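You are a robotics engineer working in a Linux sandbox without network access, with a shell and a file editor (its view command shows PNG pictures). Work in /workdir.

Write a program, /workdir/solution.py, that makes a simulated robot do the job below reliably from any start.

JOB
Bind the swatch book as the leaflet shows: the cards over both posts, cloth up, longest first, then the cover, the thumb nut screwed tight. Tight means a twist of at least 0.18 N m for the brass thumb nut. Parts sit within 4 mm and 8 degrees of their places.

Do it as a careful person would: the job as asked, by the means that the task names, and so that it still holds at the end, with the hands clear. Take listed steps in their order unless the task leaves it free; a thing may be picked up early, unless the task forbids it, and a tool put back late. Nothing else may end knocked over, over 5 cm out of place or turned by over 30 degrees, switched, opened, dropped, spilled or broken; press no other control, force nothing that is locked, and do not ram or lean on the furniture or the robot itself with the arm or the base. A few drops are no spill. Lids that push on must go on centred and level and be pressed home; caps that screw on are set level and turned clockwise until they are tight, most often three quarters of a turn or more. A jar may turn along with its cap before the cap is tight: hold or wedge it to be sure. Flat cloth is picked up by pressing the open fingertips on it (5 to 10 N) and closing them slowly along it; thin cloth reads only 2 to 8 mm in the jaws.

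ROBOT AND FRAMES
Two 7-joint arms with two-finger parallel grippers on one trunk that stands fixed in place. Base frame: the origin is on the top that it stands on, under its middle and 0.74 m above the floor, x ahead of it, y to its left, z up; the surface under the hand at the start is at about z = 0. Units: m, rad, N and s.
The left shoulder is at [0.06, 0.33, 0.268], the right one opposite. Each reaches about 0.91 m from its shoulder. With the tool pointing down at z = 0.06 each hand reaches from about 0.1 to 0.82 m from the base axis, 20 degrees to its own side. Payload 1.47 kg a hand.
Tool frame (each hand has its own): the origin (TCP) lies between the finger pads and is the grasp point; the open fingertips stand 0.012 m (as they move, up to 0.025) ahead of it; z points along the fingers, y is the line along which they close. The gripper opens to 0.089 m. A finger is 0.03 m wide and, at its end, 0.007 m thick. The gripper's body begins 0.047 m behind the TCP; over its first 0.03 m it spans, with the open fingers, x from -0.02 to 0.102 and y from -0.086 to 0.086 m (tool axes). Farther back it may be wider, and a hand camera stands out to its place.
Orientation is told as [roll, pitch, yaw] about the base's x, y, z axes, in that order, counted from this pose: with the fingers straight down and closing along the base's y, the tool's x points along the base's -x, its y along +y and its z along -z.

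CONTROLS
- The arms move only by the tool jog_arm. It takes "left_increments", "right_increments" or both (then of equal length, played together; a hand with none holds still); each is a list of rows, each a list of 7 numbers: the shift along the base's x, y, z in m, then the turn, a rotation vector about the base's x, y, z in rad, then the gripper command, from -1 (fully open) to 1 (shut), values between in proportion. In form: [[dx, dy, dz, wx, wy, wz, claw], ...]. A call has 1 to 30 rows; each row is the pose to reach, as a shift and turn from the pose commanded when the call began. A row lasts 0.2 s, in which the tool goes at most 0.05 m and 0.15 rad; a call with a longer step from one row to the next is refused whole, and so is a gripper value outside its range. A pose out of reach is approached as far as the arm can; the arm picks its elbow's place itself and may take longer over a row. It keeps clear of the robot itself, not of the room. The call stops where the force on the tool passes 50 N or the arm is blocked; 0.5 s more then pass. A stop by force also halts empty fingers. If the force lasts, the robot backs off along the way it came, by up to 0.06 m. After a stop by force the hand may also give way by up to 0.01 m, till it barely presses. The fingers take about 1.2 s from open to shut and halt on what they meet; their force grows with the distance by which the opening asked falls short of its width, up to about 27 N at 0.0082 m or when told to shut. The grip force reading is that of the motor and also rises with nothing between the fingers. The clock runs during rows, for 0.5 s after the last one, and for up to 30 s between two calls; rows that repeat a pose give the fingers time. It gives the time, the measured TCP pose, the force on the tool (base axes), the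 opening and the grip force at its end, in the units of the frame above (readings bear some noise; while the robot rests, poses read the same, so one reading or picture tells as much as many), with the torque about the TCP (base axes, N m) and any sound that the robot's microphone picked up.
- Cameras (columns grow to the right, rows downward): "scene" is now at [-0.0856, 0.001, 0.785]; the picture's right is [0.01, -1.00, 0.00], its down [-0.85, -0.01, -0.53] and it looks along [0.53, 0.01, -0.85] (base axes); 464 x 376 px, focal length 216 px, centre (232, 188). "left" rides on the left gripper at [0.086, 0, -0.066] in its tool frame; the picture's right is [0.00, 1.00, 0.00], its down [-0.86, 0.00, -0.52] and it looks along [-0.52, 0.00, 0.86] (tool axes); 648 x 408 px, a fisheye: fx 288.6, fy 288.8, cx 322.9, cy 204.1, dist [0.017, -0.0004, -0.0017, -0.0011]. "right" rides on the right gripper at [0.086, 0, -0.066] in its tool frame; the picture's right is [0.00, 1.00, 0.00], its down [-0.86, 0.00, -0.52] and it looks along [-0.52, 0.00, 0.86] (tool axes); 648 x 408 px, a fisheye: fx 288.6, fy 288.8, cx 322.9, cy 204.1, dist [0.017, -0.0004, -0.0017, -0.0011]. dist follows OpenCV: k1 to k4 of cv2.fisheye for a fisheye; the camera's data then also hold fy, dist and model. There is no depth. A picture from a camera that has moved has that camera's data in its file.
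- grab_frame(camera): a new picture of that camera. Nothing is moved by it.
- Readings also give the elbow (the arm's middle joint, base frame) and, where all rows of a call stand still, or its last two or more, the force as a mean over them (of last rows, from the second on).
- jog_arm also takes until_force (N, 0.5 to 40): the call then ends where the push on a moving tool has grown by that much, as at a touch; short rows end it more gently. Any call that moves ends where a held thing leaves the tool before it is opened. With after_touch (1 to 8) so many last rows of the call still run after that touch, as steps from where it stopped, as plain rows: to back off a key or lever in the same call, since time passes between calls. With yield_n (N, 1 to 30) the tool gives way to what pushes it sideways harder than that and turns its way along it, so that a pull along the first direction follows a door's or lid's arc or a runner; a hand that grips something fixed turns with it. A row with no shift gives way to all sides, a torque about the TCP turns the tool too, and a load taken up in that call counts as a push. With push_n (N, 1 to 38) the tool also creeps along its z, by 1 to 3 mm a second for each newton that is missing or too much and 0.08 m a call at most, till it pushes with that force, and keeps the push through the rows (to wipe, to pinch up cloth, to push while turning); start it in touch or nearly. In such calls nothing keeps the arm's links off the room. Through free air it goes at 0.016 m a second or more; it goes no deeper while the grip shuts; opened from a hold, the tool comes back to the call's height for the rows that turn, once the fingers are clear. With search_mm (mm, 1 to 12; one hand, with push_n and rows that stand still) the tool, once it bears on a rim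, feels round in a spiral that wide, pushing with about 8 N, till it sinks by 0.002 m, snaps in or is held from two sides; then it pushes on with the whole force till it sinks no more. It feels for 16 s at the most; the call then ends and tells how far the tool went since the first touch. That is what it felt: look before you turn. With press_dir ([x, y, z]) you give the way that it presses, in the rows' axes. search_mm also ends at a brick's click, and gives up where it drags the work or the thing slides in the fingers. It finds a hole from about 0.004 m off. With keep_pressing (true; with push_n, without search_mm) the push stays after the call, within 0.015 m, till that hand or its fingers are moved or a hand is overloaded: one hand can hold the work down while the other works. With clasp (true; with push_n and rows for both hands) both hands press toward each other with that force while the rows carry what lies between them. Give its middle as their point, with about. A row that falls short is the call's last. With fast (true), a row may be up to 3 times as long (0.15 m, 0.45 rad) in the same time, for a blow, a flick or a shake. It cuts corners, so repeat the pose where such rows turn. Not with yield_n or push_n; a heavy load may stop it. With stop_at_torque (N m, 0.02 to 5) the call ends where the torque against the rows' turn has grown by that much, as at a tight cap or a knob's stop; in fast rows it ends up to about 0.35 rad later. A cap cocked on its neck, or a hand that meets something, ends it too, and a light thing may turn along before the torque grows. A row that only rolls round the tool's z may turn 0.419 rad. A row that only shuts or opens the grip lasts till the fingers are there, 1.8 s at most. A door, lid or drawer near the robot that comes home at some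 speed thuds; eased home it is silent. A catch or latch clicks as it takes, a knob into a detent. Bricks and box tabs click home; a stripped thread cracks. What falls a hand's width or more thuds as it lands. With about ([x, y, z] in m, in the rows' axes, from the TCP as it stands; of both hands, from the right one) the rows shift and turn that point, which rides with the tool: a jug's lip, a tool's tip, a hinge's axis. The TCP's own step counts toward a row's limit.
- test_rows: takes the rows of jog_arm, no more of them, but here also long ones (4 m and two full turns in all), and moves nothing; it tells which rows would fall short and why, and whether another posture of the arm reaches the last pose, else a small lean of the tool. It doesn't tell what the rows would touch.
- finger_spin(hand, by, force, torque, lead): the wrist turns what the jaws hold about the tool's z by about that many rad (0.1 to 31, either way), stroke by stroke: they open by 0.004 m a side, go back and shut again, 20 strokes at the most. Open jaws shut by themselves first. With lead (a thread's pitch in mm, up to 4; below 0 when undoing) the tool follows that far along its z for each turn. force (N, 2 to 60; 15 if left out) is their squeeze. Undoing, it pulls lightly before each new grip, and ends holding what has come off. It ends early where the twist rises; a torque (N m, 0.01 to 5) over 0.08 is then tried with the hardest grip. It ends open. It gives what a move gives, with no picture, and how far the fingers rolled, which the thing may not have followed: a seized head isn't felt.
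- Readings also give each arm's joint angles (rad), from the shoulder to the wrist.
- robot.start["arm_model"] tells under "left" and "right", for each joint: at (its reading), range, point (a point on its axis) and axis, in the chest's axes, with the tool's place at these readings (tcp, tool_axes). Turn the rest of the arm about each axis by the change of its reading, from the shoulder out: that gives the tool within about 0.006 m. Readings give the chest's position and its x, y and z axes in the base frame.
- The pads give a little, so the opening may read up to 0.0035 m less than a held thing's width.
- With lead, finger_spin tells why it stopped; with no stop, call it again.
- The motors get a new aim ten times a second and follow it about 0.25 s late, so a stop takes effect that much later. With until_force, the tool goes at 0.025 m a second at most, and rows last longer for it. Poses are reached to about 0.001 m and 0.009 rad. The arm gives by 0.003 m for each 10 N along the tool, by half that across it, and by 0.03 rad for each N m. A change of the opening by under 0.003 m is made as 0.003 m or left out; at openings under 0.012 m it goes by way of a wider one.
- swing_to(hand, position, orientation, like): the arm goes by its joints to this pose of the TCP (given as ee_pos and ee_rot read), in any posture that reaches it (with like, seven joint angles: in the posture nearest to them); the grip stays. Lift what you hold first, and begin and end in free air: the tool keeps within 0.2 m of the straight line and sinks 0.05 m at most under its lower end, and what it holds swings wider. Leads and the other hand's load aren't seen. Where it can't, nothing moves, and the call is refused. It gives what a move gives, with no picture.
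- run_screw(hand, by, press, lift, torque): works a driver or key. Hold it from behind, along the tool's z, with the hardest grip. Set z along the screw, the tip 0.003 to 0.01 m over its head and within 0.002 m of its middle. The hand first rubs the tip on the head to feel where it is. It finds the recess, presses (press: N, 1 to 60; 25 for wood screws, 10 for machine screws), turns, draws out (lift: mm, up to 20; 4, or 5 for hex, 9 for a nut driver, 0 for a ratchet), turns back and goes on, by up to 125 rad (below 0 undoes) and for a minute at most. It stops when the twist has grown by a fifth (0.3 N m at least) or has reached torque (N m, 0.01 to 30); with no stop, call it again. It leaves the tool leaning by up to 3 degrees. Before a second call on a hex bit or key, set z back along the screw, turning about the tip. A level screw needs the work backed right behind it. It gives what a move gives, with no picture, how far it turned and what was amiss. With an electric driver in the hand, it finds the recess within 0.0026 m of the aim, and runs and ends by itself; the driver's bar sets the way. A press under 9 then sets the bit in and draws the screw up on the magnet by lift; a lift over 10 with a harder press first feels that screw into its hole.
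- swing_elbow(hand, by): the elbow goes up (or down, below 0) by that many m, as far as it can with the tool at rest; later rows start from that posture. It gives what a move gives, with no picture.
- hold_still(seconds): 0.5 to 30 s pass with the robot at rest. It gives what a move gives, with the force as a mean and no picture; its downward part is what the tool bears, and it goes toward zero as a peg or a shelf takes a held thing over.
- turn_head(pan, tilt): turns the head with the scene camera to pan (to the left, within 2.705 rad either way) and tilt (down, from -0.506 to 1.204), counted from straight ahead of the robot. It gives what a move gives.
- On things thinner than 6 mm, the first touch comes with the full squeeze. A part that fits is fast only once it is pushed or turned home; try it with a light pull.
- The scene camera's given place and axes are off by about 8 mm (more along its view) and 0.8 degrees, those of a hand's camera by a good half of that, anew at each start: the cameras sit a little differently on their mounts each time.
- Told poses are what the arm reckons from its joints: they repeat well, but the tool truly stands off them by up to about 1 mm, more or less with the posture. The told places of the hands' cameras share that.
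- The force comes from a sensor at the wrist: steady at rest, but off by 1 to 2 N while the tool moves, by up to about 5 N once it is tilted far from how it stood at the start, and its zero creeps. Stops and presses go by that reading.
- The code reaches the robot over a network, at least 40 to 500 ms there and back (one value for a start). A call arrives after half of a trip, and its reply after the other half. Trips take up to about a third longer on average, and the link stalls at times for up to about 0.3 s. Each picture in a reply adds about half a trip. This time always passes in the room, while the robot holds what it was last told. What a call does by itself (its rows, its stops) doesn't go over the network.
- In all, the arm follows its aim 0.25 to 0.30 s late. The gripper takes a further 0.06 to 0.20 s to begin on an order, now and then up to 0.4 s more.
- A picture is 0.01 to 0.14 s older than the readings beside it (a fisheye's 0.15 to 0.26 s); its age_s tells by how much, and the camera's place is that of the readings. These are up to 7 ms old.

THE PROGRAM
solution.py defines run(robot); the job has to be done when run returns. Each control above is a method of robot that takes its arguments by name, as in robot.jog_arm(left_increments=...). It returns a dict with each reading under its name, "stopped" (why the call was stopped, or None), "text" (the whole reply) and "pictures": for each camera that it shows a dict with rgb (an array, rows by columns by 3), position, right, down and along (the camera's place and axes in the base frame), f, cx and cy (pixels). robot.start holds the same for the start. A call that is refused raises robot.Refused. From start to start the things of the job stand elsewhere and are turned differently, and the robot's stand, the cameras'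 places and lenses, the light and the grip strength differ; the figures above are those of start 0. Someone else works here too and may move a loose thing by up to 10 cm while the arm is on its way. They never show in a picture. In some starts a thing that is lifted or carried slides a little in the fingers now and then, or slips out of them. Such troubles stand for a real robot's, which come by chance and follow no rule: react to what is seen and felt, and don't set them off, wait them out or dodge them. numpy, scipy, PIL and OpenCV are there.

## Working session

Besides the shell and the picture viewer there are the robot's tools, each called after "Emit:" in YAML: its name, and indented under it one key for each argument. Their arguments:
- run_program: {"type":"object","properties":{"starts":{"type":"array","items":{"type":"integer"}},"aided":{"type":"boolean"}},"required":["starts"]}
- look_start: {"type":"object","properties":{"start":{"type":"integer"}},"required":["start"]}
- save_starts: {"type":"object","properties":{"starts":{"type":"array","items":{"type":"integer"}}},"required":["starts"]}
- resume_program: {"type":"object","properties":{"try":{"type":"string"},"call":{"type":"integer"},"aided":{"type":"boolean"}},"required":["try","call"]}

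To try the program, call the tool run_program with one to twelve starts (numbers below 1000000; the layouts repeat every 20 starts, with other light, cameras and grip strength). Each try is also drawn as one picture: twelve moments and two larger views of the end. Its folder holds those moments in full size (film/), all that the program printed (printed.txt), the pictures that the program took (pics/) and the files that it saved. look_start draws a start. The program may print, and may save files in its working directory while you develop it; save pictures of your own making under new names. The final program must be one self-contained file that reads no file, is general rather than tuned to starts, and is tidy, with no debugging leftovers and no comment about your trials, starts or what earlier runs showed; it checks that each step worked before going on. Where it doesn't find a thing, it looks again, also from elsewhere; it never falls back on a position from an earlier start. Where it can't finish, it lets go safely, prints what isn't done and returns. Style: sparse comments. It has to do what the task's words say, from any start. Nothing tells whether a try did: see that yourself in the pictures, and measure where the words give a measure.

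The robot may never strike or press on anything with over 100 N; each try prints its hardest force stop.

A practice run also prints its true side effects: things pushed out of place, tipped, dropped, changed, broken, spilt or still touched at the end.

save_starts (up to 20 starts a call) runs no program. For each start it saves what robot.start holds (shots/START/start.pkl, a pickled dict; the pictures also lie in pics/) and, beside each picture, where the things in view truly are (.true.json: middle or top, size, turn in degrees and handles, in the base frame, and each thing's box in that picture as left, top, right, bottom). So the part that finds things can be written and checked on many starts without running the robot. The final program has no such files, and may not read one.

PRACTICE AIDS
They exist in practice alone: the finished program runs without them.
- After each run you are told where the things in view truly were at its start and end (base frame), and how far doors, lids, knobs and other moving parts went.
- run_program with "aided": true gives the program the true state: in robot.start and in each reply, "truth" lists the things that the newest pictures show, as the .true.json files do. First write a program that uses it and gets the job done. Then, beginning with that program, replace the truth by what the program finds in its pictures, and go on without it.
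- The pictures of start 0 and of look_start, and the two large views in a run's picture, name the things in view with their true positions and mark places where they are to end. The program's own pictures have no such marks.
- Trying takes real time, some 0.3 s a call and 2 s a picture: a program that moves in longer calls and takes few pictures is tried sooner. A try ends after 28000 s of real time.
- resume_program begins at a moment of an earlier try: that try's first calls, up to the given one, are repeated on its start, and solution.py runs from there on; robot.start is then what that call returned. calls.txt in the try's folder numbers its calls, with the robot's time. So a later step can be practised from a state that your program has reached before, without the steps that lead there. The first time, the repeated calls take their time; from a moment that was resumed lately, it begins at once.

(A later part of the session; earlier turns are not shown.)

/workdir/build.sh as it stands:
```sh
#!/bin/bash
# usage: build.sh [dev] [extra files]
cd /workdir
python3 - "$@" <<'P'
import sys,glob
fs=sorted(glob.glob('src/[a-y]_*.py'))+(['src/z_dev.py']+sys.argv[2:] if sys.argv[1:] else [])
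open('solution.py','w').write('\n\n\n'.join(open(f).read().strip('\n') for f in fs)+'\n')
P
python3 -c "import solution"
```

```bash
cd /workdir && cat src/b_things.py
```

```text
class Part:
    """A loose part. Its face is UP or DOWN; either way its pose has z out of the side that lies uppermost."""
    width, grip_at = WIDTH, -0.007

    def __init__(self, name, pose):
        self.name, self.pose, self.home, self.face = name, pose, pose, UP

    @property
    def extent(self):
        """Its front end, rear end and half width."""
        return HEAD, HEAD - self.length, self.width / 2

    def border(self, margin):
        front, rear, half = self.extent
        sides = box_edges(Z, front + margin, rear - margin, half + margin)
        return self.pose(np.vstack([line(a, b, 0)[:, :3] for a, b, _ in sides]))

    def underside(self):
        front, rear, half = self.extent
        return self.pose(patch(rear, front, -half, half, -self.thick, 0.004))


class Card(Part):
    thick = CARD_THICK

    def __init__(self, pose, length, cloth):
        super().__init__(f"the {length * 1000:.0f} mm card", pose)
        self.length, self.cloth, self.rivals = length, cloth, []

    @staticmethod
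    def head(eye=None):
        w = WIDTH / 2
        return np.vstack([line((HEAD, -w + 0.002), (HEAD, w - 0.002), 0),
                          line((CLOTH, w - 0.002), (CLOTH, -w + 0.002), 0),
                          line((HEAD - 0.008, w), (CLOTH + 0.002, w), 1),
                          line((CLOTH + 0.002, -w), (HEAD - 0.008, -w), 1),
                          arc(0, 0.0035, -1), arc(PIN, 0.003, -1)])

    def outline(self, eye):
        w, tail = WIDTH / 2, max(HEAD - self.length + 0.005, -0.09)
        return np.vstack([self.head(), line((CLOTH - 0.002, w), (tail, w), 0, spacing=0.006),
                          line((tail, -w), (CLOTH - 0.002, -w), 0, spacing=0.006)])

    @classmethod
    def find(cls, view):
        z = RISER_TOP + CARD_THICK
        spots = dark_spots(*view.plan(z))
        gaps = np.linalg.norm(spots[:, None] - spots[None], axis=-1)
        fits = []
        for i, j in zip(*np.nonzero((gaps > 0.017) & (gaps < 0.036))):
            height = np.clip(view.at[2] - (view.at[2] - z) * -PIN / gaps[i, j], 0, 0.09)
            front, rear = at_height(view, spots[i], height), at_height(view, spots[j], height)
            pose = Pose.flat(front, np.arctan2(*(front - rear)[1::-1]))
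            if cls.has_head(view, pose):
                pose, support = settled(view, cls.head, pose)
                holes = Edges(view, cls.head()[-24:], pose, 2).support(pose)
                if support > 0.7 and holes > 0.7 and -0.015 < pose.p[2] < 0.11 and cls.has_head(view, pose):
                    fits.append((pose, support))
        return distinct(view, fits)

    @staticmethod
    def has_head(view, pose):
        middle = view.seen_colours(pose(patch(-0.018, -0.006, -0.009, 0.009, cell=0.003)))
        if len(middle) < 20:
            return False
        white = np.median(middle, 0)
        halves = [np.vstack([middle, view.seen_colours(pose(patch(-0.027, 0.012, y, y + 0.012, cell=0.003)))])
                  for y in (-0.019, 0.007)]
        even = max(np.mean(np.abs(half - white).max(-1) < 0.25 * white.max()) for half in halves)
        bright = white[2] > 0.75 * np.percentile(view.image[::8, ::8, 2], 60)
        return even > 0.85 and bright and white[2] > 0.55 * white[0]

    @staticmethod
    def cloth_colour(view, pose):
        """The cloth's hue and lightness against the white of the head; None where that isn't in view."""
        cloth = view.seen_colours(pose(patch(-0.044, -0.034, -0.02, 0.02, cell=0.001)))
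        white = view.seen_colours(pose(patch(-0.028, -0.018, -0.02, 0.02, cell=0.001)))
        if min(len(cloth), len(white)) < 180:
            return None
        red, green, blue = cloth.mean(0) / (np.percentile(white, 65, 0) + 1)
        return np.array([red - green, green - blue, (red + green + blue) / 6])

    @staticmethod
    def measure(view, pose):
        """The card's length, from where its long edges stop; None where that isn't in view."""
        strip = pose(patch(-0.17, CLOTH - 0.003, -0.03, 0.03, cell=0.001))[::-1]
        shade = np.log(cv2.blur(view.colours(strip), (1, 3)) + 20)
        steps = [shade[:, 6:9].mean(1) - shade[:, :3].mean(1), shade[:, -9:-6].mean(1) - shade[:, -3:].mean(1)]
        contrast = np.mean([np.linalg.norm(step, axis=-1) for step in steps], 0)
        ends = np.nonzero(np.convolve(contrast < 0.35 * np.median(contrast[:10]), np.ones(6), "valid") == 6)[0]
        if not len(ends) or not view.sees(strip[:ends[0] + 6]).all():
            return None
        across = np.linalg.norm(np.gradient(shade[:, 10:-10].mean(1), axis=0), axis=-1)
        first = max(ends[0] - 15, 0)
        return HEAD - CLOTH + 0.004 + 0.001 * (first + across[first:ends[0] + 4].argmax())

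    def face_at(self, view, pose):
        """Which of its faces this card shows at pose; None if it is another thing."""
        cloth, length = self.cloth_colour(view, pose), self.measure(view, pose)
        if cloth is None or not self.has_head(view, pose):
            return None
        if np.linalg.norm(cloth - (0, 0, 0.49)) < 0.07:
            return DOWN if length is None or abs(length - self.length) < 0.008 else None

        def unlikeness(card):
            longer = min(abs(length - card.length) / 0.008, 1) if length else 0
            elsewhere = np.linalg.norm(pose.p - card.pose.p) > 0.008
            return np.linalg.norm(cloth - card.cloth) / 0.05 + longer + 0.7 * elsewhere

        return UP if min(self.rivals, key=unlikeness) is self else None


class Cover(Part):
    length, thick, grip_at = WIDTH, COVER_THICK, -0.01

    @staticmethod
    def outline(eye):
        sides = box_edges(eye, HEAD, HEAD - WIDTH, WIDTH / 2)
        return np.vstack([line(a, b, -1, -COVER_THICK * facing, 0.002) for a, b, facing in sides])

    @classmethod
    def find(cls, view):
        fits = []
        for box in dark_boxes(view, RISER_TOP + COVER_THICK, WIDTH, WIDTH):
            ways = [box * Pose.flat((0, 0, 0), k * np.pi / 2) * Pose((WIDTH / 2 - HEAD) * X) for k in range(4)]
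            pose, support = settled(view, cls.outline, ways[0])
            ways = [pose * ways[0].inverse() * way for way in ways]
            pose = max(ways, key=lambda way: (max(cls.lettering(view, way), 0.1), -abs(way.yaw)))
            whole = view.sees(pose(cls.outline(Z)[:, :3])).mean() > 0.9
            if whole and support > 0.65 and -0.015 < pose.p[2] < 0.11 and cls.face_at(view, pose):
                fits.append((pose, support))
        return distinct(view, fits)

    @staticmethod
    def lettering(view, pose):
        """How much the gold line of print along the rear edge stands out."""
        red = view.colours(pose(patch(-0.033, -0.012, -0.02, 0.02, cell=0.001)))[..., 0].mean(1)
        return (red[1:6].max() - red[-8:].mean()) / (red[-8:].mean() + 20)

    @classmethod
    def face_at(cls, view, pose):
        face = view.colours(pose(patch(-0.022, 0.002, -0.012, 0.012)))
        black, light = np.median(face, (0, 1)), np.percentile(view.image[::8, ::8].max(-1), 75)
        plain = np.mean(np.abs(view.colours(pose(patch(-0.022, 0.012, -0.021, 0.021))) - black).max(-1) < 0.08 * light)
        if plain < 0.85 or black.max() > 0.55 * light or np.ptp(black) > 0.13 * light:
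            return None
        return UP if cls.lettering(view, pose) > 0.1 else DOWN


class Nut(Part):
    width = length = 2 * NUT_RADIUS
    thick, grip_at = NUT_THICK, 0.0
    extent = NUT_RADIUS, -NUT_RADIUS, NUT_RADIUS

    @staticmethod
    def lying(face):
        """Its outline when it lies with that face up; underneath it has a boss."""
        def outline(eye):
            near, radius = np.arctan2(eye[1], eye[0]), NUT_RADIUS - 0.0002
            top = 0 if face == UP else -BOSS_HEIGHT
            edges = [arc(0, radius, 0, top, count=36), arc(0, 0.0031, 0, count=16),
                     arc(0, radius, 0, top + BOSS_HEIGHT - NUT_THICK, near - 1.1, near + 1.1)]
            return np.vstack(edges + [arc(0, BOSS_RADIUS, 0, 0, near - 1.2, near + 1.2)] * (face == DOWN))
        return outline

    def outline(self, eye):
        return self.lying(self.face)(eye)

    @classmethod
    def find(cls, view):
        fits = []
        for spot in dark_spots(*view.plan(BOARD_TOP + NUT_THICK)):
            if cls.is_brass(view, Pose(spot)):
                starts = [Pose(at_height(view, spot, z + NUT_THICK)) for z in (BOARD_TOP, 0, 0.04, 0.06, 0.08)]
                tries = [fit([view], cls.lying(face), start, RESTING) for start in starts for face in (UP, DOWN)]
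                pose, support = next(f for f in tries if f[1] > max(other[1] for other in tries) - 0.03)
                if support > 0.7 and -0.005 < pose.p[2] < 0.12:
                    fits.append((Pose(pose.p), support))
        return distinct(view, fits)

    @staticmethod
    def is_brass(view, pose):
        ring = view.colours(pose(np.vstack([arc(0, r, 0)[:, :3] for r in (0.006, 0.009)])))
        brass = np.median(ring, 0)
        return brassiness(brass) > 0.4 and np.mean(np.abs(ring - brass).max(-1) < 0.25 * brass.max()) > 0.7

    @classmethod
    def face_at(cls, view, pose):
        if not cls.is_brass(view, pose):
            return None
        return max((UP, DOWN), key=lambda face: fit([view], cls.lying(face), pose, LEVEL)[1] + 0.02 * face)


class Book:
    extent = BOOK_HEAD, BOOK_HEAD - BOOK_LENGTH, BOOK_WIDTH / 2

    def __init__(self, pose):
        self.pose, self.stack = pose, []

    @property
    def height(self):
        return sum(part.thick for part in self.stack)

    def seat(self, part):
        return self.pose * Pose((self.height + part.thick) * Z)

    def put_on(self, part):
        part.pose = self.seat(part)
        self.stack.append(part)

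    @classmethod
    def rim(cls, eye):
        return np.vstack([line(a, b, -1, spacing=0.005) for a, b, _ in box_edges(eye, *cls.extent)])

    def posts(self, eye):
        low = self.height + 0.002 if self.stack else 0.015
        against_white = bool(self.stack) and isinstance(self.stack[-1], Card)
        edges = []
        for x, radius, high in ((0, 0.003, POST_HEIGHT - 0.002), (PIN, 0.0025, PIN_HEIGHT - 0.006)):
            aside = radius * unit(np.cross(Z, eye - x * X))
            if high > low:
                edges += [upright(x + s * aside[0], s * aside[1], low, high, -s * against_white) for s in (-1, 1)]
        return np.vstack(edges)

    @classmethod
    def find(cls, view):
        """The bare back with its posts."""
        def brass(pose):
            axes = [upright(x, 0, 0.02, high, 0)[:, :3] for x, high in ((0, POST_HEIGHT), (PIN, PIN_HEIGHT))]
            pixels = view.project(pose(np.vstack(axes)))
            nearby = pixels + np.mgrid[-2:3, -2:3].reshape(2, -1).T[:, None]
            return brassiness(view.sample(nearby)).max(0).mean()

        middle = Pose((BOOK_HEAD - BOOK_LENGTH / 2) * X)
        fits = []
        for box in dark_boxes(view, BOOK_TOP, BOOK_WIDTH, BOOK_LENGTH):
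            pose, support = fit([view], cls.rim, box * middle.inverse(), LEVEL)
            ways = [pose * middle * Pose.flat((0, 0, 0), yaw) * middle.inverse() for yaw in (0, np.pi)]
            without, pose = sorted(ways, key=brass)
            if support > 0.7 and brass(pose) > brass(without) + 0.05:
                fits.append((Pose.flat(at_height(view, pose.p, BOOK_TOP), pose.yaw), support))
        return distinct(view, fits)


def within(points, extent, margin=0.0):
    front, rear, half = extent
    x, y = points[..., 0], points[..., 1]
    return (x < front + margin) & (x > rear - margin) & (np.abs(y) < half + margin)


def calibrate(views):
    """Finds how the camera sits on its mount from the cards that several pictures show; None if they disagree."""
    corners = patch(CLOTH, HEAD, -WIDTH / 2, WIDTH / 2, cell=0.023).reshape(-1, 3)
    places, sightings = [], []
    for view in views:
        for pose in Card.find(view):
            gaps = [np.linalg.norm(pose.p[:2] - place[:2]) for place in places]
            if min(gaps, default=1) > 0.025:
                gaps.append(0)
                places.append([*pose.p, pose.yaw])
            sightings.append([view, np.argmin(gaps), pose])
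    if len(sightings) < len(places) + 8:
        return None

    def errors(values):
        mount, slack, at = values[:6], values[6:6 + 6 * len(views)], values[6 + 6 * len(views):].reshape(-1, 4)
        for view, own in zip(views, slack.reshape(-1, 6)):
            view.remount(mount + own * [3e-4, 3e-4, 3e-4, 1e-3, 1e-3, 1e-3])
        laid = [Pose.flat(place[:3], place[3])(corners) for place in at]
        seen = [(view.project(laid[i]) - pixels).ravel() / 0.4 for (view, i, _), pixels in zip(sightings, shown)]
        return np.concatenate([*seen, slack, (at[:, 2] - RISER_TOP - CARD_THICK) / 0.0002, mount / 0.03])

    values = np.r_[np.zeros(6 + 6 * len(views)), np.ravel(places)]
    for loss in ("soft_l1", "cauchy"):
        for sighting in sightings:
            view, _, pose = sighting
            sighting[2] = fit([view], Card.head, Pose.flat(pose.p, pose.yaw), LEVEL, (8, 4, 2, 2))[0]
        shown = [view.project(pose(corners)) for view, _, pose in sightings]
        rays = [view.axes @ (pose.p - view.at) for view, _, pose in sightings]
        values = least_squares(errors, values, loss=loss, x_scale="jac", max_nfev=25).x
        scatter = np.median(np.abs(errors(values)))
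        for view in views:
            view.remount(values[:6])
        for sighting, ray in zip(sightings, rays):
            view, _, pose = sighting
            sighting[2] = Pose(view.at + ray @ view.axes, pose.R)
    return values[:6] if scatter < 1 else None
```

```bash
cd /workdir && cat src/c_arm.py src/z_dev.py
```

```text
class Unfinished(Exception):
    pass


def tip_reach(opening):
    """How far the fingertips stand ahead of the TCP."""
    return np.interp(opening, [0.028, 0.042, 0.052, 0.056, 0.066, 0.089],
                     [0.0245, 0.0237, 0.0224, 0.0218, 0.0198, 0.012])


def camera_pose(picture):
    return Pose(picture["position"], np.array([picture[k] for k in ("right", "down", "along")]).T)


class Arm:
    """One arm. Its hand's pose is level, x away from its camera, when the fingers point straight down."""

    def __init__(self, robot, side):
        self.robot, self.side, self.reply = robot, side, robot.start
        self.sign = 1 if side == "left" else -1  # its own side, and the way in which its wrist has room
        self.aim, self.spin, self.claw = self.pose, self.pose.yaw, -1.0
        self.camera = self.pose.inverse() * camera_pose(robot.start["pictures"][side])
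        self.mount = np.zeros(6)
        self.part = self.held = None
        self.seen = False

    def read(self, name):
        return np.array(self.reply[f"{self.side}_{name}"], float)

    @property
    def pose(self):
        return Pose(self.read("ee_pos"), Rotation.from_euler("xyz", self.read("ee_rot")).as_matrix())

    @property
    def opening(self):
        return float(self.read("opening"))

    def view(self, picture):
        return View(picture, camera_pose(picture) * self.camera.inverse(), self.opening, self.mount)

    def look(self):
        return self.view(self.robot.grab_frame(camera=self.side)["pictures"][self.side])

    def move(self, goal=None, opening=None, step=0.04, rest=0, **options):
        """One straight move from the pose last commanded; returns why it was stopped, if it was."""
        start, goal = self.aim, goal or self.aim
        if opening is not None:
            self.claw = float(np.clip(1 - 2 * opening / FULL_OPENING, -1, 1))
        whole = np.r_[goal.p - start.p, Rotation.from_matrix(goal.R @ start.R.T).as_rotvec()]
        count = np.ceil(max(np.linalg.norm(whole[:3]) / step, np.linalg.norm(whole[3:]) / 0.14))
        count = int(np.clip(count, 1, 30 - rest))
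        rows = [[*(whole * min(k / count, 1)).tolist(), self.claw] for k in range(1, count + rest + 1)]
        self.reply = self.robot.jog_arm(**{f"{self.side}_increments": rows}, **options)
        stopped = self.reply["stopped"]
        self.spin += wrap(self.pose.yaw - self.spin)
        self.aim = goal
        if stopped and "line" in stopped:
            way = unit(whole[:3])
            self.aim = Pose(start.p + way * ((self.pose.p - start.p) @ way), goal.R)
        elif stopped or "push_n" in options or "short" in self.reply["text"] or not self.is_at(goal, 0.008):
            self.aim = self.pose
        return stopped

    def is_at(self, pose, tolerance=0.005):
        miss = self.pose.step_to(pose)
        return np.linalg.norm(miss[:3]) < tolerance and np.linalg.norm(miss[3:]) < 10 * tolerance

    def wait(self):
        self.reply = self.robot.hold_still(seconds=0.5)

    def rise(self, height=CARRY_HEIGHT, **options):
        if self.aim.p[2] < height - 0.003:
            return self.move(Pose([*self.aim.p[:2], height], self.aim.R), **options)

    def travel(self, goal, opening=None, spin=None):
        """Goes to goal over the top of everything, the wrist turning the way that it can. True if it got there."""
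        if self.rise(min(goal.p[2], CARRY_HEIGHT)):
            return False
        ways = [goal.yaw] if spin is None else [spin]
        if spin is None and goal.yaw * self.sign < -0.1:
            ways = [way for way in (goal.yaw, goal.yaw + 2 * np.pi * self.sign) if way * self.sign > -1.5]
        for way in ways:
            start, turned = self.aim, way - self.spin
            legs = int(abs(turned) // 2.5) + 1
            for share in np.arange(1, legs + 1) / legs:
                leg = Pose(start.p + share * (goal.p - start.p), turn((share - 1) * turned * Z) @ goal.R)
                if self.move(leg, opening, rest=2 * (share == 1)):
                    return False
            if self.is_at(goal):
                return True
        return False

    def grip(self, part):
        self.move(opening=0, rest=2)
        return -0.004 < self.opening - part.width < 0.003

    def holding(self):
        return self.part is not None and self.opening > self.part.width - 0.005

    def let_go(self, opening):
        self.part = self.held = None
        for _ in range(3):
            self.move(opening=opening, rest=1)
            if self.opening > opening - 0.003:
                break
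import pickle as _pk, sys as _sys, time as _time
_LOG=[]; _OUT=[]; _T={}; _ST={'t':0,'n':0}
np.set_printoptions(precision=2,suppress=True,linewidth=250)
def _who():
    f=_sys._getframe(2); n=[]
    while f and len(n)<3:
        if f.f_code.co_name not in('move','w','look','<listcomp>','<genexpr>','look_from'): n.append(f.f_code.co_name)
        f=f.f_back
    return '<'.join(n)
def _P(p): return None if p is None else '%s|%s'%(p.p*1000,np.degrees(Rotation.from_matrix(p.R).as_rotvec()))
def _fmt(r):
    if isinstance(r,Pose): return _P(r)
    if isinstance(r,np.ndarray) and r.shape==(6,): return str(r*[1000,1000,1000,57.3,57.3,57.3])
    if isinstance(r,(tuple,list)): return '('+', '.join(_fmt(x) for x in r)+')'
    if isinstance(r,(float,np.floating)): return '%.4f'%r
    return '' if isinstance(r,(View,Arm)) else str(r)
class _Robot:
    def __init__(s,r): s._r=r; s.start=r.start; s.Refused=r.Refused
    def __getattr__(s,name):
        def w(**kw):
            r=getattr(s._r,name)(**kw); _ST['n']+=1; _ST['t']=r.get('time_s',_ST['t'])
            for t in r.get('truth',[]): _T[t['name']]=t
            if name=='jog_arm':
                sd='left' if 'left_increments' in kw else 'right'
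                _LOG.append('%d %.1f %s %s %s rot%s F%s T%s op%.1f %s %s'%(_ST['n'],r['time_s'],_who(),sd[0],np.array(r[sd+'_ee_pos'])*1000,r[sd+'_ee_rot'],r[sd+'_force'],r[sd+'_wrist_torque'],r[sd+'_opening']*1000,[k for k in kw if 'incr' not in k],(str(r['stopped'])[:70] if r['stopped'] else '')+r['text'].split('head pan')[1][22:].replace('\n',' / ')[:130]))
            return r
        return w
_look=Arm.look
def _look2(s):
    v=_look(s); _OUT.append(dict(n=_ST['n'],tag=_who(),side=s.side,pic=v.picture,hand=(v.hand.p,v.hand.R),opening=s.opening,mount=s.mount.copy(),held=s.held and (s.held.p,s.held.R),part=s.part and s.part.name,truth=dict(_T)))
    _LOG.append('%d   pic %d %s drift %s'%(_ST['n'],len(_OUT)-1,_who(),(v.hand.p-s.pose.p)*1000)); return v
Arm.look=_look2
_fit=fit
def fit(*a,**k):
    r=_fit(*a,**k); _ST['sup']=r[1]; _ST['best']=max(_ST.get('best',0),r[1]); _ST['fits']=_ST.get('fits',0)+1; return r
def _trace(name,extra):
    f=getattr(Job,name)
    def w(s,*a,**k):
        _ST['best']=0; _ST['fits']=0; r=f(s,*a,**k)
        _LOG.append('%d ## %s -> %s %s (best %.2f of %d)'%(_ST['n'],name,_fmt(r),extra(s,*a),_ST['best'],_ST['fits'])); return r
    setattr(Job,name,w)
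_trace('measure_posts',lambda s,a,v:a.side+' '+_P(s.book.pose)+' sup %.2f'%_ST['sup'])
_trace('calibrate',lambda s,a:_fmt(a.mount)+_P(s.book.pose))
_trace('take_stock',lambda s,v:'\n'+'\n'.join('   %s %s'%(p.name,_P(p.pose)) for p in s.parts))
_trace('spot',lambda s,v,p:p.name+' face %d '%p.face+_P(p.pose))
_trace('check_hold',lambda s,a:_P(a.held))
_trace('on_top',lambda s,v,p:p.name)
_trace('lower',lambda s,a:_P(a.held and s.book.pose.inverse()*a.pose*a.held))
for _n in('pick','put_back','press_home','search','drag_clear','turn_over','find_book_again','tighten','add'): _trace(_n,lambda *a:'')
_run=run
def run(robot):
    try: _run(_Robot(robot))
    finally:
        open('log.txt','w').write('\n'.join(_LOG)+'\n'); _pk.dump(_OUT,open('out.pkl','wb'))
```

```bash
cd /workdir && cat src/d_job.py
```

```text
class Job:
    def __init__(self, robot):
        self.robot = robot
        self.arms = [Arm(robot, side) for side in ("left", "right")]
        self.board, self.book, self.parts = None, None, []
        self.active = self.inspector = None

    def run(self):
        self.find_book()
        for arm in self.arms:
            self.park(arm)
        self.take_stock([view for arm in self.arms for view in self.calibrate(arm)])
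        for part in self.parts:
            self.add(part)
            print(f"{part.name} is on")

    # Moving about

    def over_board(self, x, y, z):
        return Pose.flat([*self.board((x, y, 0))[:2], z])

    def park(self, arm):
        arm.travel(self.over_board(-0.09, 0.38 * arm.sign, 0.24), FULL_OPENING)

    def arm_for(self, point):
        """The arm on that side of the book, with the other one out of its way."""
        beside = point[1] - self.board.p[1]
        if self.active and beside * self.active.sign > -0.03:
            return self.active
        return self.use(self.arms[int(beside < 0)])

    def use(self, arm):
        if self.active not in (None, arm):
            self.park(self.active)
        self.active = arm
        return arm

    def look_from(self, arm, pose, spin=None):
        arm.travel(pose, FULL_OPENING, spin)
        return arm.look()

    # Finding things

    def find_book(self):
        def views():
            for arm in self.arms:
                yield arm.view(self.robot.start["pictures"][arm.side])
            for x in (0.38, 0.28, 0.46):
                for arm in self.arms:
                    for y in (0.04, 0.3):
                        yield self.look_from(arm, Pose((x, y * arm.sign, 0.32)))

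        for arm in self.arms:
            arm.rise(0.28)
        for view in views():
            for pose in Book.find(view):
                self.board, self.book = pose, Book(pose)
                return
        raise Unfinished("the book's back was not found")

    def calibrate(self, arm):
        """Looks over this arm's half of the board and finds from that how its camera truly sits."""
        self.use(arm)
        views = []
        for rise in (0, 0.04):
            views += [self.look_from(arm, self.over_board(x, 0.17 * arm.sign, 0.26 + rise)) for x in (-0.1, -0.01)]
            for spin in np.linspace(0, 3.1, 4) * arm.sign:
                views.append(self.look_from(arm, self.over_board(-0.03, 0, 0.2 + rise) * Pose.flat((0, 0, 0), spin), spin))
            mount = calibrate(views)
            if mount is not None:
                arm.mount = mount
                self.board = self.book.pose = fit(views[-4:], Book.rim, self.book.pose, RESTING, (12, 8, 4, 2))[0]
                return views
        raise Unfinished(f"the {arm.side} camera could not be calibrated")

    def search_views(self, centre):
        """New pictures from ever more places around centre, then over the whole board."""
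        spots = [centre + (x, y, 0) for x, y in ((-0.01, 0), (-0.1, 0), (0.04, 0.08), (0.04, -0.08))]
        spots += [self.board((x, y, 0)) for y in (0.3, 0.1, -0.1, -0.3) for x in (-0.02, -0.16)]
        for spot in spots:
            x = min(spot[0], self.board.p[0] + 0.06)
            yield self.look_from(self.arm_for(spot), Pose((max(x, 0.22), spot[1], 0.24)))

    def sightings(self, kind, view):
        """Those before the leaflet, whose pictures show the parts as well."""
        return [pose for pose in kind.find(view) if self.board.inverse()(pose.p)[0] < BOARD_EXTENT[0] + 0.03]

    def take_stock(self, views):
        seen = {kind: [] for kind in (Card, Cover, Nut)}

        def note(view):
            for kind, sightings in seen.items():
                for pose in self.sightings(kind, view):
                    steep = unit(view.at - pose.p)[2]
                    if steep > 0.75 and (kind is not Cover or Cover.face_at(view, pose) == UP):
                        sightings.append((steep, view, pose))

        for view in views:
            note(view)
        more = self.search_views(self.book.pose.p)
        while True:
            cards = sort_cards(seen[Card])
            if len(cards) == CARD_COUNT and seen[Cover] and seen[Nut]:
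                break
            view = next(more, None)
            if view is None:
                raise Unfinished(f"only {len(cards)} cards, {len(seen[Cover]) and 1} cover "
                                 f"and {len(seen[Nut]) and 1} nut were found")
            note(view)
        cover, nut = (max(seen[kind], key=lambda s: s[0])[2] for kind in (Cover, Nut))
        self.parts = cards + [Cover("the cover", cover), Nut("the thumb nut", nut)]

    def others(self, part):
        return [other for other in self.parts if other is not part and other not in self.book.stack]

    def spot(self, view, part):
        """Updates where and how part lies if the picture shows it, maybe only between its neighbours."""
        def candidates():
            for seen in (view, view.without([other.border(0.002) for other in self.others(part)])):
                pose, support = settled(seen, part.outline, part.pose)
                if support > 0.85 and np.linalg.norm(pose.p - part.pose.p) < 0.008:
                    yield seen, pose
                for pose in sorted(self.sightings(type(part), seen), key=lambda p: np.linalg.norm(p.p - part.pose.p)):
                    yield seen, pose

        for seen, pose in candidates():
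            if face := part.face_at(seen, pose):
                part.pose, part.face = pose, face
                return True
        return False

    def search(self, part):
        if not any(self.spot(view, part) for view in self.search_views(part.pose.p)):
            raise Unfinished(f"{part.name} was not found")

    def look_at_book(self, arm):
        return [self.look_from(arm, self.book.pose * Pose((0.025, y * arm.sign, CARRY_HEIGHT - BOOK_TOP)))
                for y in (-0.04, 0.04)]

    def measure_posts(self, arm, views):
        """Measures the posts with the arm that is to work on them. False if they aren't where they were."""
        level = Pose.flat([*self.book.pose.p[:2], BOOK_TOP], self.book.pose.yaw)
        spread = np.array([0.005, 0.005, 1e-5, 1e-4, 1e-4, 0.01])
        pose, support = fit(views, self.book.posts, level, spread, (7, 4, 3, 2, 2))
        if support > 0.5:
            self.book.pose, self.inspector = pose, arm
        return support > 0.5

    def find_book_again(self):
        top = self.book.stack[-1] if self.book.stack else None
        for view in self.search_views(self.book.pose.p):
            found = [p for p in type(top).find(view) if top.face_at(view, p) == UP] if top else Book.find(view)
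            if found:
                self.book.pose = Pose.flat([*found[0].p[:2], BOOK_TOP], found[0].yaw)
                return

    # Taking and carrying

    @staticmethod
    def tops(points, parts):
        """The height of the highest of these parts at each point."""
        heights = [np.zeros(points.shape[:-1])]
        for part in parts:
            local = part.pose.inverse()(points)
            heights.append(part.pose(local * [1, 1, 0])[..., 2] * within(local, part.extent))
        return np.max(heights, 0)

    def floor(self, points, part):
        """The height of the highest known thing at each point, part itself aside."""
        on_board, on_book = self.board.inverse()(points), self.book.pose.inverse()(points)
        heights = [BOARD_TOP * within(on_board, BOARD_EXTENT), BOOK_TOP * within(on_board, Book.extent, FENCE_WIDTH),
                   (BOOK_TOP + POST_HEIGHT) * within(on_book, (0.003, PIN - 0.003, 0.003)),
                   self.tops(points, self.others(part) + self.book.stack)]
        for other in self.parts:
            front, rear, _ = other.extent
            if not isinstance(other, Nut):
                riser = front - RISER_INSET, rear + RISER_INSET, RISER_WIDTH / 2
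                heights.append(RISER_TOP * within(other.home.inverse()(points), riser))
        return np.max(heights, 0)

    def plan_grip(self, part, pose):
        """For part at pose: the middle of the grip on its top, the opening before, and how deep the tips have room."""
        if isinstance(part, Nut):
            wanted = part.thick - (0.002 if part.face == UP else 0.006)
            places = [pose * Pose.flat((0, 0, 0), yaw - pose.yaw) for yaw in (0, 0.5, -0.5, 1, -1, 1.5, -1.5)]
            costs = [0.0003 * abs(place.yaw) for place in places]
        else:
            wanted = part.thick + np.clip(PIN_HEIGHT - self.book.height - 0.006, 0, 0.007)
            front, rear, _ = part.extent
            best = part.grip_at if part.face == UP else rear + 0.01
            along = np.r_[best, np.arange(front, rear, -0.004)]
            places, costs = [pose * Pose(x * X) for x in along], 0.02 * np.abs(along - best)
        plans, half = [], part.width / 2
        for gap in (0.009, 0.003):
            feet = np.vstack([patch(-0.016, 0.016, y, y + gap + 0.007) for y in (half + 0.001, -half - gap - 0.008)])
            for place, cost in zip(places, costs):
                top = place.leaning_at_most(0.3)
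                room = np.min(top(feet)[..., 2] - self.floor(top(feet), part))
                depth = min(wanted, room - 0.0015)
                plans.append((min(room, 0.0035) + 0.1 * depth + 0.05 * gap - cost, top, part.width + 2 * gap, depth))
        return max(plans, key=lambda plan: plan[0])[1:]

    def approach(self, arm, part):
        """Brings the hand over part, looking at it twice on the way. False if it isn't where it was."""
        for close in (False, True):
            planned = part.pose
            top, opening, _ = self.plan_grip(part, planned)
            if not close:
                arm.travel(Pose.flat([*top.p[:2], max(CARRY_HEIGHT, top.p[2] + 0.07)], top.yaw), opening)
            elif arm.move(top * Pose((tip_reach(part.width) + 0.02) * Z), opening, rest=2):
                return False
            view = arm.look()
            if not self.spot(view, part):
                arm.rise()
                self.search(part)
                return False
            if not close and np.linalg.norm(part.pose.p - part.home.p) > 0.01:
                for other in self.others(part):
                    self.spot(view, other)
            if np.linalg.norm(planned.step_to(part.pose) * [1, 1, 1, 0.03, 0.03, 0.05 * (part.width == WIDTH)]) > 0.015:
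                return False
        return True

    def pick(self, arm, part):
        """Takes part by its long edges. False if it isn't in the fingers afterwards."""
        if not self.approach(arm, part):
            return False
        top, opening, depth = self.plan_grip(part, part.pose)
        if depth < -0.002 and part.pose.tilt < 0.05 and self.drag_clear(arm, part):
            return False
        reach = tip_reach(part.width)
        advance = reach - tip_reach(opening)
        by_touch = depth < 0.005 or part.pose.tilt > 0.05
        goal = top * Pose((reach - max(depth, 0.005)) * Z)
        arm.move(top * Pose((reach + 0.01) * Z), opening, until_force=4)
        if arm.move(goal * Pose(-by_touch * advance * Z), step=0.004, until_force=4):
            arm.move(arm.aim * Pose((advance + 0.0003) * Z))
        elif by_touch:
            arm.move(goal)
        deep = arm.pose.inverse()(top.p)[2] + reach > 0.0005 or part.pose.tilt > 0.05
        if not (deep and arm.grip(part)):
            arm.let_go(opening)
            return False
        held = arm.pose.inverse() * part.pose
        arm.part, arm.held = part, Pose(held.p * [1, 0, 1], turn(-held.yaw * Z) @ held.R)
        return self.check_hold(arm)

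    def drag_clear(self, arm, part):
        """Slides a part that leaves the fingers no room along its length, to where it does. False if it can't."""
        middle = part.pose * Pose(np.mean(part.extent[:2]) * X)
        for shift in sorted(np.arange(-0.16, 0.16, 0.01), key=abs):
            on_board = within(self.board.inverse()(middle(shift * X)), BOARD_EXTENT, -0.012)
            if on_board and self.plan_grip(part, part.pose * Pose(shift * X))[2] > 0:
                arm.move(middle * Pose((tip_reach(0) + 0.025) * Z), until_force=4)
                arm.move(opening=0, rest=1)
                arm.move(middle * Pose((tip_reach(0) - 0.004) * Z), step=0.004, until_force=3)
                shift += 0.005 * np.sign(shift)
                arm.move(arm.aim * Pose(shift * X), step=0.008, push_n=4)
                part.pose = part.pose * Pose(shift * X)
                arm.rise()
                return True
        return False

    def lift(self, arm):
        """Raises the held part, first drawing it out from under any that overhangs it."""
        under = arm.part.underside()
        if (self.tops(under, self.others(arm.part)) > under[..., 2] + arm.part.thick + 0.003).any():
            rise = (RISER_TOP + 0.002 - under[..., 2].min()) * Z
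            shifts = [rise + far * turn(way * Z) @ X
                      for far in np.arange(0.005, 0.08, 0.005) for way in np.arange(8) * np.pi / 4]
            for shift in shifts:
                if (self.floor(under + shift, arm.part) < (under + shift)[..., 2]).all():
                    arm.move(arm.aim.shifted(rise), step=0.004)
                    arm.move(arm.aim.shifted(1.1 * (shift - rise)), step=0.008, until_force=4)
                    break
        arm.rise(step=0.02, rest=2)

    def check_hold(self, arm):
        """Measures how the part sits in the fingers. False, with the fingers open again, if it is gone."""
        part = arm.part
        part.pose = arm.pose * arm.held
        if not arm.holding():
            arm.let_go(part.width + 0.018)
            return False
        view = arm.look()
        spread = np.array([0.002, 0.0005, 0.004, 0.01, 0.2, 0.005])

        def attempt(drop, pitch):
            pivot = (arm.held.p[2] - part.thick / 2) * Z
            guess = Pose(pivot - drop * Z, turn(-pitch * Y)) * Pose(-pivot) * arm.held
            return fit([view], part.outline, view.hand * guess, spread, (4, 3, 2, 2), masked=False)

        pose, support = attempt(0, 0)
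        for pitches in ((-0.1, 0, 0.07, 0.14, 0.22, 0.3), np.arange(0.4, 1.7, 0.12)):
            if support < 0.75:
                tries = [attempt(drop, pitch) for drop in (-0.003, 0, 0.003, 0.006, 0.009) for pitch in pitches]
                pose, support = max([(pose, support + 0.04)] + tries, key=lambda f: f[1])
        arm.seen = support > 0.55
        if arm.seen:
            arm.held, part.pose = view.hand.inverse() * pose, pose
        return True

    @staticmethod
    def well_held(arm, tilt, overlap):
        top = arm.held(arm.part.grip_at * X)
        return arm.seen and arm.held.tilt < tilt and abs(top[0]) < 0.012 and top[2] + tip_reach(arm.part.width) > overlap

    def free_rest(self, arm):
        """The nearest place that the held part or an earlier one came from, if nothing else lies there now."""
        part = arm.part
        rests = [part.home] + [other.home.shifted((part.thick - other.thick) * Z) for other in self.book.stack]
        under = part.pose.inverse()(part.underside())

        def cost(rest):
            blocked = self.tops(rest(under), self.others(part)).max() > rest.p[2] - part.thick
            return np.linalg.norm(rest.p - arm.pose.p) + blocked + (rest.p[1] - self.board.p[1]) * -arm.sign

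        return min(rests, key=cost)

    def put_back(self, arm):
        """Lays the held part down where it can be taken anew; one that hangs askew is drawn level as it lands."""
        part, rest = arm.part, self.free_rest(arm)
        held = arm.held.leaning_at_most(0.25)
        goal = rest * held.inverse()
        droop = max(np.arcsin(np.clip(arm.held.R[2, 0], -1, 1)) - 0.25, 0)
        lever = -arm.held(part.extent[1] * X)[0] / np.cos(droop + 0.25) if droop else 0

        def way_down(angle):
            return goal.shifted(rest.R @ [-1.2 * lever * (1 - np.cos(angle)), 0, lever * np.sin(angle)])

        over = way_down(droop).shifted(0.015 * Z)
        arm.travel(Pose([*over.p[:2], max(CARRY_HEIGHT, over.p[2], arm.aim.p[2])], goal.R))
        if arm.holding():
            arm.move(over, step=0.02)
        for angle in np.append(np.arange(droop, 0, -0.3), 0):
            if not arm.holding() or arm.move(way_down(angle).shifted(-0.002 * Z), step=0.004, until_force=4 + 6 * droop):
                break
        part.pose = rest if arm.holding() else arm.pose * arm.held
        arm.let_go(part.width + 0.012)
        arm.rise()

    def turn_over(self, giver):
        """Passes a part that was taken face down to the other hand, which takes it from the other side.
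        Returns the arm that has it then."""
        part, taker = giver.part, self.arms[giver.sign > 0]
        meeting = Pose((0.46, self.board.p[1], 0.3))
        for arm, apart in ((giver, 0.02), (taker, 0.1)):
            arm.travel(meeting.shifted(0.2 * arm.sign * Y))
            arm.move(meeting * Pose(apart * arm.sign * Y, turn(-arm.sign * np.pi / 2 * X)), rest=2)
        passed = False
        if self.check_hold(giver) and giver.seen:
            upright = part.pose * Pose(-part.thick * Z, turn(np.pi * X))
            x, _, z = upright.inverse()(giver.pose(-tip_reach(part.width) * Z))
            if isinstance(part, Nut):
                tips = (0, 0, z + 0.001)
            else:
                tips = (x + 0.034 * np.sign(np.mean(part.extent[:2]) - x), 0, -part.thick - 0.005)
            goal = upright * Pose(tips + tip_reach(part.width) * Z)
            taker.move(goal * Pose(0.03 * Z), part.width + 0.018, rest=2)
            if taker.is_at(goal * Pose(0.03 * Z)):
                taker.move(goal, step=0.004, until_force=4)
                passed = taker.is_at(goal, 0.003) and taker.grip(part)
        if passed:
            taker.part, taker.held, part.face = part, taker.pose.inverse() * upright, UP
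        holder, other = (taker, giver) if passed else (giver, taker)
        other.let_go(part.width + 0.018)
        other.move(other.aim * Pose(0.08 * Z))
        self.park(other)
        self.active = holder
        holder.move(meeting.shifted(0.1 * holder.sign * Y))
        return holder

    # Putting together

    def add(self, part):
        for attempt in range(16):
            arm = self.arm_for(part.pose.p)
            if self.inspector is not arm and not self.measure_posts(arm, self.look_at_book(arm)):
                self.find_book_again()
                self.measure_posts(self.use(arm), self.look_at_book(arm))
            if not self.pick(arm, part):
                continue
            self.lift(arm)
            if not self.check_hold(arm):
                continue
            if part.face == DOWN:
                arm = self.turn_over(arm)
            elif attempt > 10 or self.well_held(arm, 0.07, 0.007):
                self.thread(arm)
                if not arm.part and (self.screw if isinstance(part, Nut) else self.check_seated)(arm, part):
                    return
                self.inspector = None
            if arm.part and self.check_hold(arm):
                self.put_back(arm)
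        raise Unfinished(f"{part.name} would not go on")

    def thread(self, arm):
        """Lowers the held part over the posts and lets it go there. It stays in the hand if it won't go on."""
        part = arm.part

        def above(clearance):
            return self.book.pose * Pose((POST_HEIGHT + part.thick + clearance) * Z)

        for _ in range(3):
            arm.travel(above(0.025) * arm.held.inverse())
            if not self.check_hold(arm) or not self.well_held(arm, 0.22, 0.002):
                return
            arm.move(above(0.018) * arm.held.inverse(), until_force=4)
            for clearance in (0.013, 0.009, 0.006, 0.003):
                miss = (above(clearance).p - (arm.pose * arm.held).p) * [0.6, 0.6, 0]
                goal = above(clearance) * arm.held.inverse()
                if not arm.holding() or arm.move(Pose([*(arm.aim.p + miss)[:2], goal.p[2]], goal.R), until_force=4):
                    break
            down = self.lower(arm)
            if not self.check_hold(arm):
                return
            if down and self.is_down(arm):
                arm.let_go(part.width + 0.012)
                arm.rise()
                return
            arm.rise(step=0.01)
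            if not self.check_hold(arm):
                return

    def is_down(self, arm):
        part = arm.part
        x, y, z = self.book.pose.inverse()((arm.pose * arm.held).p)
        if isinstance(part, Nut):
            return np.hypot(x, y) < 0.004 and z - part.thick < POST_HEIGHT - 0.004
        tips = arm.pose(np.array([[-0.015, 0, -tip_reach(part.width)], [0.015, 0, -tip_reach(part.width)]]))
        lowest = min(self.book.pose.inverse()(tips)[:, 2].min(), z - part.thick)
        return np.hypot(x, y) < 0.004 and lowest < self.book.height + 0.003

    def lower(self, arm):
        """Goes down till the part is well over the posts, feeling for the holes where it bears on a tip."""
        part, free = arm.part, arm.read("force")[2]
        for _ in range(4):
            if not arm.holding():
                return False
            drop = (arm.pose * arm.held).p[2] - self.book.seat(part).p[2] + 0.002
            arm.move(arm.aim.shifted(-drop * Z), step=0.004, until_force=4)
            if self.is_down(arm):
                return True
            if arm.holding():
                arm.move(Pose([*arm.aim.p[:2], arm.pose.p[2] - 0.002], arm.aim.R), rest=2)
            if arm.holding() and arm.read("force")[2] - free > 3 and not self.is_down(arm):
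                arm.move(rest=1, push_n=5, search_mm=3)
        return False

    def on_top(self, views, part):
        """Where part is if it is over both posts: its offset from its seat."""
        seat = self.book.seat(part)
        fits = []
        for height in (0, 0.004, 0.008, 0.013, 0.019, 0.026, 0.034):
            fits.append(fit(views, part.outline, seat * Pose(height * Z), FREE))
            if fits[-1][1] > 0.75:
                break
        pose, support = max(fits, key=lambda f: f[1])
        offset = seat.step_to(pose)
        there = support > 0.5 and np.linalg.norm(offset[:2]) < 0.003 and offset[2] > -0.005
        part.pose = pose if there else part.pose
        return offset if there and any(part.face_at(view, pose) == UP for view in views) else None

    def check_seated(self, arm, part):
        for _ in range(3):
            views = self.look_at_book(arm)
            offset = self.on_top(views, part)
            if offset is None or abs(offset[5]) > 0.06:
                return False
            if offset[2] < 0.002 and np.linalg.norm(offset[3:5]) < 0.04:
                self.book.put_on(part)
                self.inspector = None
                self.measure_posts(arm, views)
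                return True
            self.press_home(arm, part)
        return False

    def press_home(self, arm, part):
        """Pushes a part that hangs on the posts down, a fingertip on either side of them."""
        goal = self.book.seat(part) * Pose((PIN / 2, 0, tip_reach(0.028) - 0.002))
        if arm.travel(Pose([*goal.p[:2], CARRY_HEIGHT], goal.R), 0.028):
            arm.move(goal, step=0.004, until_force=6)
        arm.rise()

    def screw(self, arm, nut):
        """Turns the nut tight, stroke by stroke. False if it isn't on the post."""
        offset = self.on_top(self.look_at_book(arm), nut)
        if offset is None:
            return False
        first, last = (0.1, -2.9) if arm.sign < 0 else (2.9, -0.1)
        height = min(offset[2], POST_HEIGHT - THREAD_LEAD_IN - self.book.height)
        opening, torque = nut.width + 0.014, 0

        def hand(spin):
            lift = max(height, 0) + 0.003 + tip_reach(nut.width)
            return self.book.pose * Pose.flat((self.book.height + lift) * Z, spin - self.book.pose.yaw)

        arm.travel(Pose([*hand(first).p[:2], CARRY_HEIGHT], hand(first).R), opening, first)
        for _ in range(22):
            arm.move(hand(first), step=0.01, rest=1)
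            if not arm.grip(nut):
                break
            zero = self.twist(arm)
            height -= (first - last) * THREAD_PITCH / (2 * np.pi)
            if arm.move(hand(last), stop_at_torque=0.1) or self.twist(arm, 1) - zero > 0.1:
                torque = self.tighten(arm, zero)
            arm.let_go(opening)
            if torque >= TIGHT_ENOUGH:
                break
        arm.let_go(opening)
        arm.rise()
        offset = self.on_top(self.look_at_book(arm), nut)
        if offset is None:
            return False
        if torque < TIGHT_ENOUGH or offset[2] > 0.002:
            raise Unfinished(f"the thumb nut is not tight ({torque:.2f} N m, {offset[2] * 1000:.0f} mm over the cover)")
        self.book.put_on(nut)
        print(f"the thumb nut is tightened with {torque:.2f} N m")
        return True

    @staticmethod
    def twist(arm, readings=2):
        values = [arm.read("wrist_torque")[2]]
        for _ in range(readings - 1):
            arm.wait()
            values.append(arm.read("wrist_torque")[2])
        return np.mean(values)

    def tighten(self, arm, zero):
        """Turns on in small steps till the twist is enough or grows no more; returns what it came to."""
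        torques = [self.twist(arm) - zero]
        while torques[-1] < TIGHT and len(torques) < 14:
            arm.move(Pose(arm.aim.p, turn(-0.07 * Z) @ arm.aim.R), rest=1)
            torques.append(self.twist(arm) - zero)
            if len(torques) > 4 and np.mean(torques[-2:]) < np.mean(torques[-5:-3]) + 0.015:
                break
        return np.mean(sorted(torques)[-2:])

    def finish(self):
        """Leaves the hands empty and clear."""
        for arm in self.arms:
            if arm.holding():
                self.put_back(arm)
            elif arm.claw > 0.9:
                arm.let_go(WIDTH + 0.012)
            arm.rise()
            if self.book:
                self.park(arm)


def sort_cards(sightings):
    """The different cards among (steepness, view, pose), longest first."""
    groups = []
    for _, view, pose in sorted(sightings, key=lambda s: -s[0]):
        group = next((g for g in groups if np.linalg.norm(g[0][1].p[:2] - pose.p[:2]) < 0.012), None)
        if group is None:
            groups.append(group := [])
        group.append((view, pose))
    cards = []
    for group in sorted(groups, key=len, reverse=True):
        lengths = [length for view, pose in group if (length := Card.measure(view, pose))]
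        cloths = [cloth for view, pose in group if (cloth := Card.cloth_colour(view, pose)) is not None]
        if lengths and cloths and all(abs(np.median(lengths) - card.length) > 0.005 for card in cards):
            cards.append(Card(group[0][1], np.median(lengths), np.median(cloths, 0)))
    for card in cards:
        card.rivals = cards
    return sorted(cards, key=lambda card: -card.length)


def run(robot):
    job = Job(robot)
    try:
        job.run()
    except (Unfinished, robot.Refused) as trouble:
        left = [part.name for part in job.parts if part not in job.book.stack] or ["the whole job"]
        print(f"Stopped: {trouble}. Not done: {', '.join(left)}.")
    finally:
        job.finish()
```

```bash
cd /workdir && ./build.sh dev && cat dv.py t16.py x1.py && ls runs && nproc
```

```text
import sys,pickle,time,glob,importlib,numpy as np
from PIL import Image, ImageDraw
src=''.join(open(f).read()+'\n\n' for f in sorted(glob.glob('/workdir/src/[a-y]_*.py')))
exec(compile(src,'sol','exec'),globals())
np.set_printoptions(precision=2,suppress=True,linewidth=200)
_a=np.arcsin(0.5166); TOLD=Pose([-0.0865,0,0.066],np.array([[0,1,0],[np.cos(_a),0,np.sin(_a)],[np.sin(_a),0,-np.cos(_a)]]).T)
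def load(run): return pickle.load(open('/workdir/runs/%s/out.pkl'%run,'rb'))
def hand_of(e):
    p=e['pic']; return Pose(p['position'],np.array([p['right'],p['down'],p['along']]).T)*TOLD.inverse()
def view_of(e,mount=np.zeros(6)): return View(e['pic'],hand_of(e),e['last'][e['side']+'_opening'],mount)
def true_pose(t):
    yaw=np.radians(t['yaw']+90); c=np.array(t['centre'],float); n=t['name']
    if 'nut' in n: return Pose.flat([*c[:2],t['foot_top_z'][1]],0)
    if 'back' in n: return Pose.flat([c[0]+0.06*np.cos(yaw),c[1]+0.06*np.sin(yaw),0.037],yaw)
    P=Pose.flat(c,yaw); return Pose.flat(P([t['size'][1]/2-0.016,0,t['size'][2]/2]),yaw)
def draw(view,items,scale=2,mask=False):
    a=view.picture['rgb'].copy()
    if mask: a[view.clear==0,2]=160
    im=Image.fromarray(a).resize((648*scale,408*scale),Image.BICUBIC); d=ImageDraw.Draw(im)
    for o,p in items:
        for u,v in (view.project(p(o[:,:3]))+0.5)*scale: d.ellipse([u-1,v-1,u+1,v+1],fill=(0,255,0))
    return im
def sheet(ims,out='v/m.png',nc=2):
    w,h=ims[0].size; M=Image.new('RGB',(w*nc,h*((len(ims)+nc-1)//nc)))
    for i,im in enumerate(ims): M.paste(im,(i%nc*w,i//nc*h))
    M.save(out)
def V(e): return View(e['pic'],Pose(*e['hand']),e['opening'],e['mount'])
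def P_(p): return '%s|%s'%(p.p*1000,np.degrees(Rotation.from_matrix(p.R).as_rotvec()))
def calib_views(d):
    m={e['side']:e['mount'] for e in d}
    return [View(e['pic'],Pose(*e['hand']),e['opening'],m[e['side']]) for e in d if 'calibrate' in e['tag']]
class FakeJob(Job):
    def __init__(s,d):
        t=next(e['truth']['swatch book back'] for e in d if 'swatch book back' in e['truth']); s.board=true_pose(t); s.book=Book(s.board); s.parts=[]
    def search_views(s,c): return iter([])
from dv import *
for run in sys.argv[1:]:
    d=load(run); j=FakeJob(d); j.take_stock(calib_views(d)); print(run)
    for p in j.parts: print('  ',p.name,P_(p.pose),getattr(p,'cloth',''))
def _exp(self):
    self.find_book()
    for arm in self.arms: self.park(arm)
    self.take_stock([view for arm in self.arms for view in self.calibrate(arm)])
    for part in (self.parts[8],self.parts[9],self.parts[10],self.parts[3]):
        giver=self.arm_for(part.pose.p); taker=self.arms[giver.sign>0]
        nut=isinstance(part,Nut)
        pg=Job.plan_grip
        if nut: self.plan_grip=lambda p:(p.pose*Pose(-0.006*Z),0.046,False)
        else: part.grip_at=0.005
        ok=self.pick(giver,part)
        if nut: del self.plan_grip
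        giver.rise(); 
        meet=np.array([0.42,self.board.p[1],0.3])
        for arm,off in ((giver,0.02),(taker,0.1)):
            r=arm.travel(Pose(meet+0.2*arm.sign*Y)); r2=arm.move(Pose(meet+off*arm.sign*Y,turn(-arm.sign*np.pi/2*X)),rest=2)
            print(arm.side,r,r2,_P(arm.pose),arm.read('joint angles'),arm.read('elbow'))
        self.check_hold(giver)
        under=giver.pose*giver.held*Pose(-part.thick*Z,turn(np.pi*X))
        xg=giver.held.inverse().p[0]
        depth=0.007 if nut else part.thick+0.005
        goal=under*Pose((0 if nut else xg-0.034,0,tip_reach(part.width)-depth))
        if nut: goal=goal*Pose(0.001*Z)
        print(taker.move(goal*Pose(0.03*Z),part.width+0.018,rest=2)); taker.look()
        print(taker.move(goal,step=0.004,until_force=4),taker.pose.step_to(goal)*1000)
        print('grip',taker.grip(part),taker.opening,taker.read('force'),giver.read('force'))
        taker.part,taker.held=part,taker.pose.inverse()*under
        giver.let_go(part.width+0.018); giver.move(giver.aim*Pose(0.08*Z)); taker.look()
        self.park(giver); self.active=taker
        taker.move(Pose(meet+0.1*taker.sign*Y)); taker.look()
        self.put_back(taker)
        for o in ((0,0,0.14),(0.02,0.03,0.085),(-0.05,0,0.24),(0.04,0.1,0.24)):
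            self.look_from(taker,Pose((*(part.home.p[:2]+o[:2]),o[2])))
        self.robot.grab_frame(camera='scene')
Job.run=_exp
002_start0
003_start0
004_start0
005_start0
006_start0
006_start1
006_start2
006_start3
007_start1
008_start1
009_start1
010_start0
010_start2
010_start4
010_start5
010_start6
010_start7
010_start8
010_start9
011_start0
011_start10
011_start11
011_start2
011_start4
011_start5
012_start1
013_start0
013_start10
013_start11
013_start2
013_start4
013_start5
014_start3
2
```

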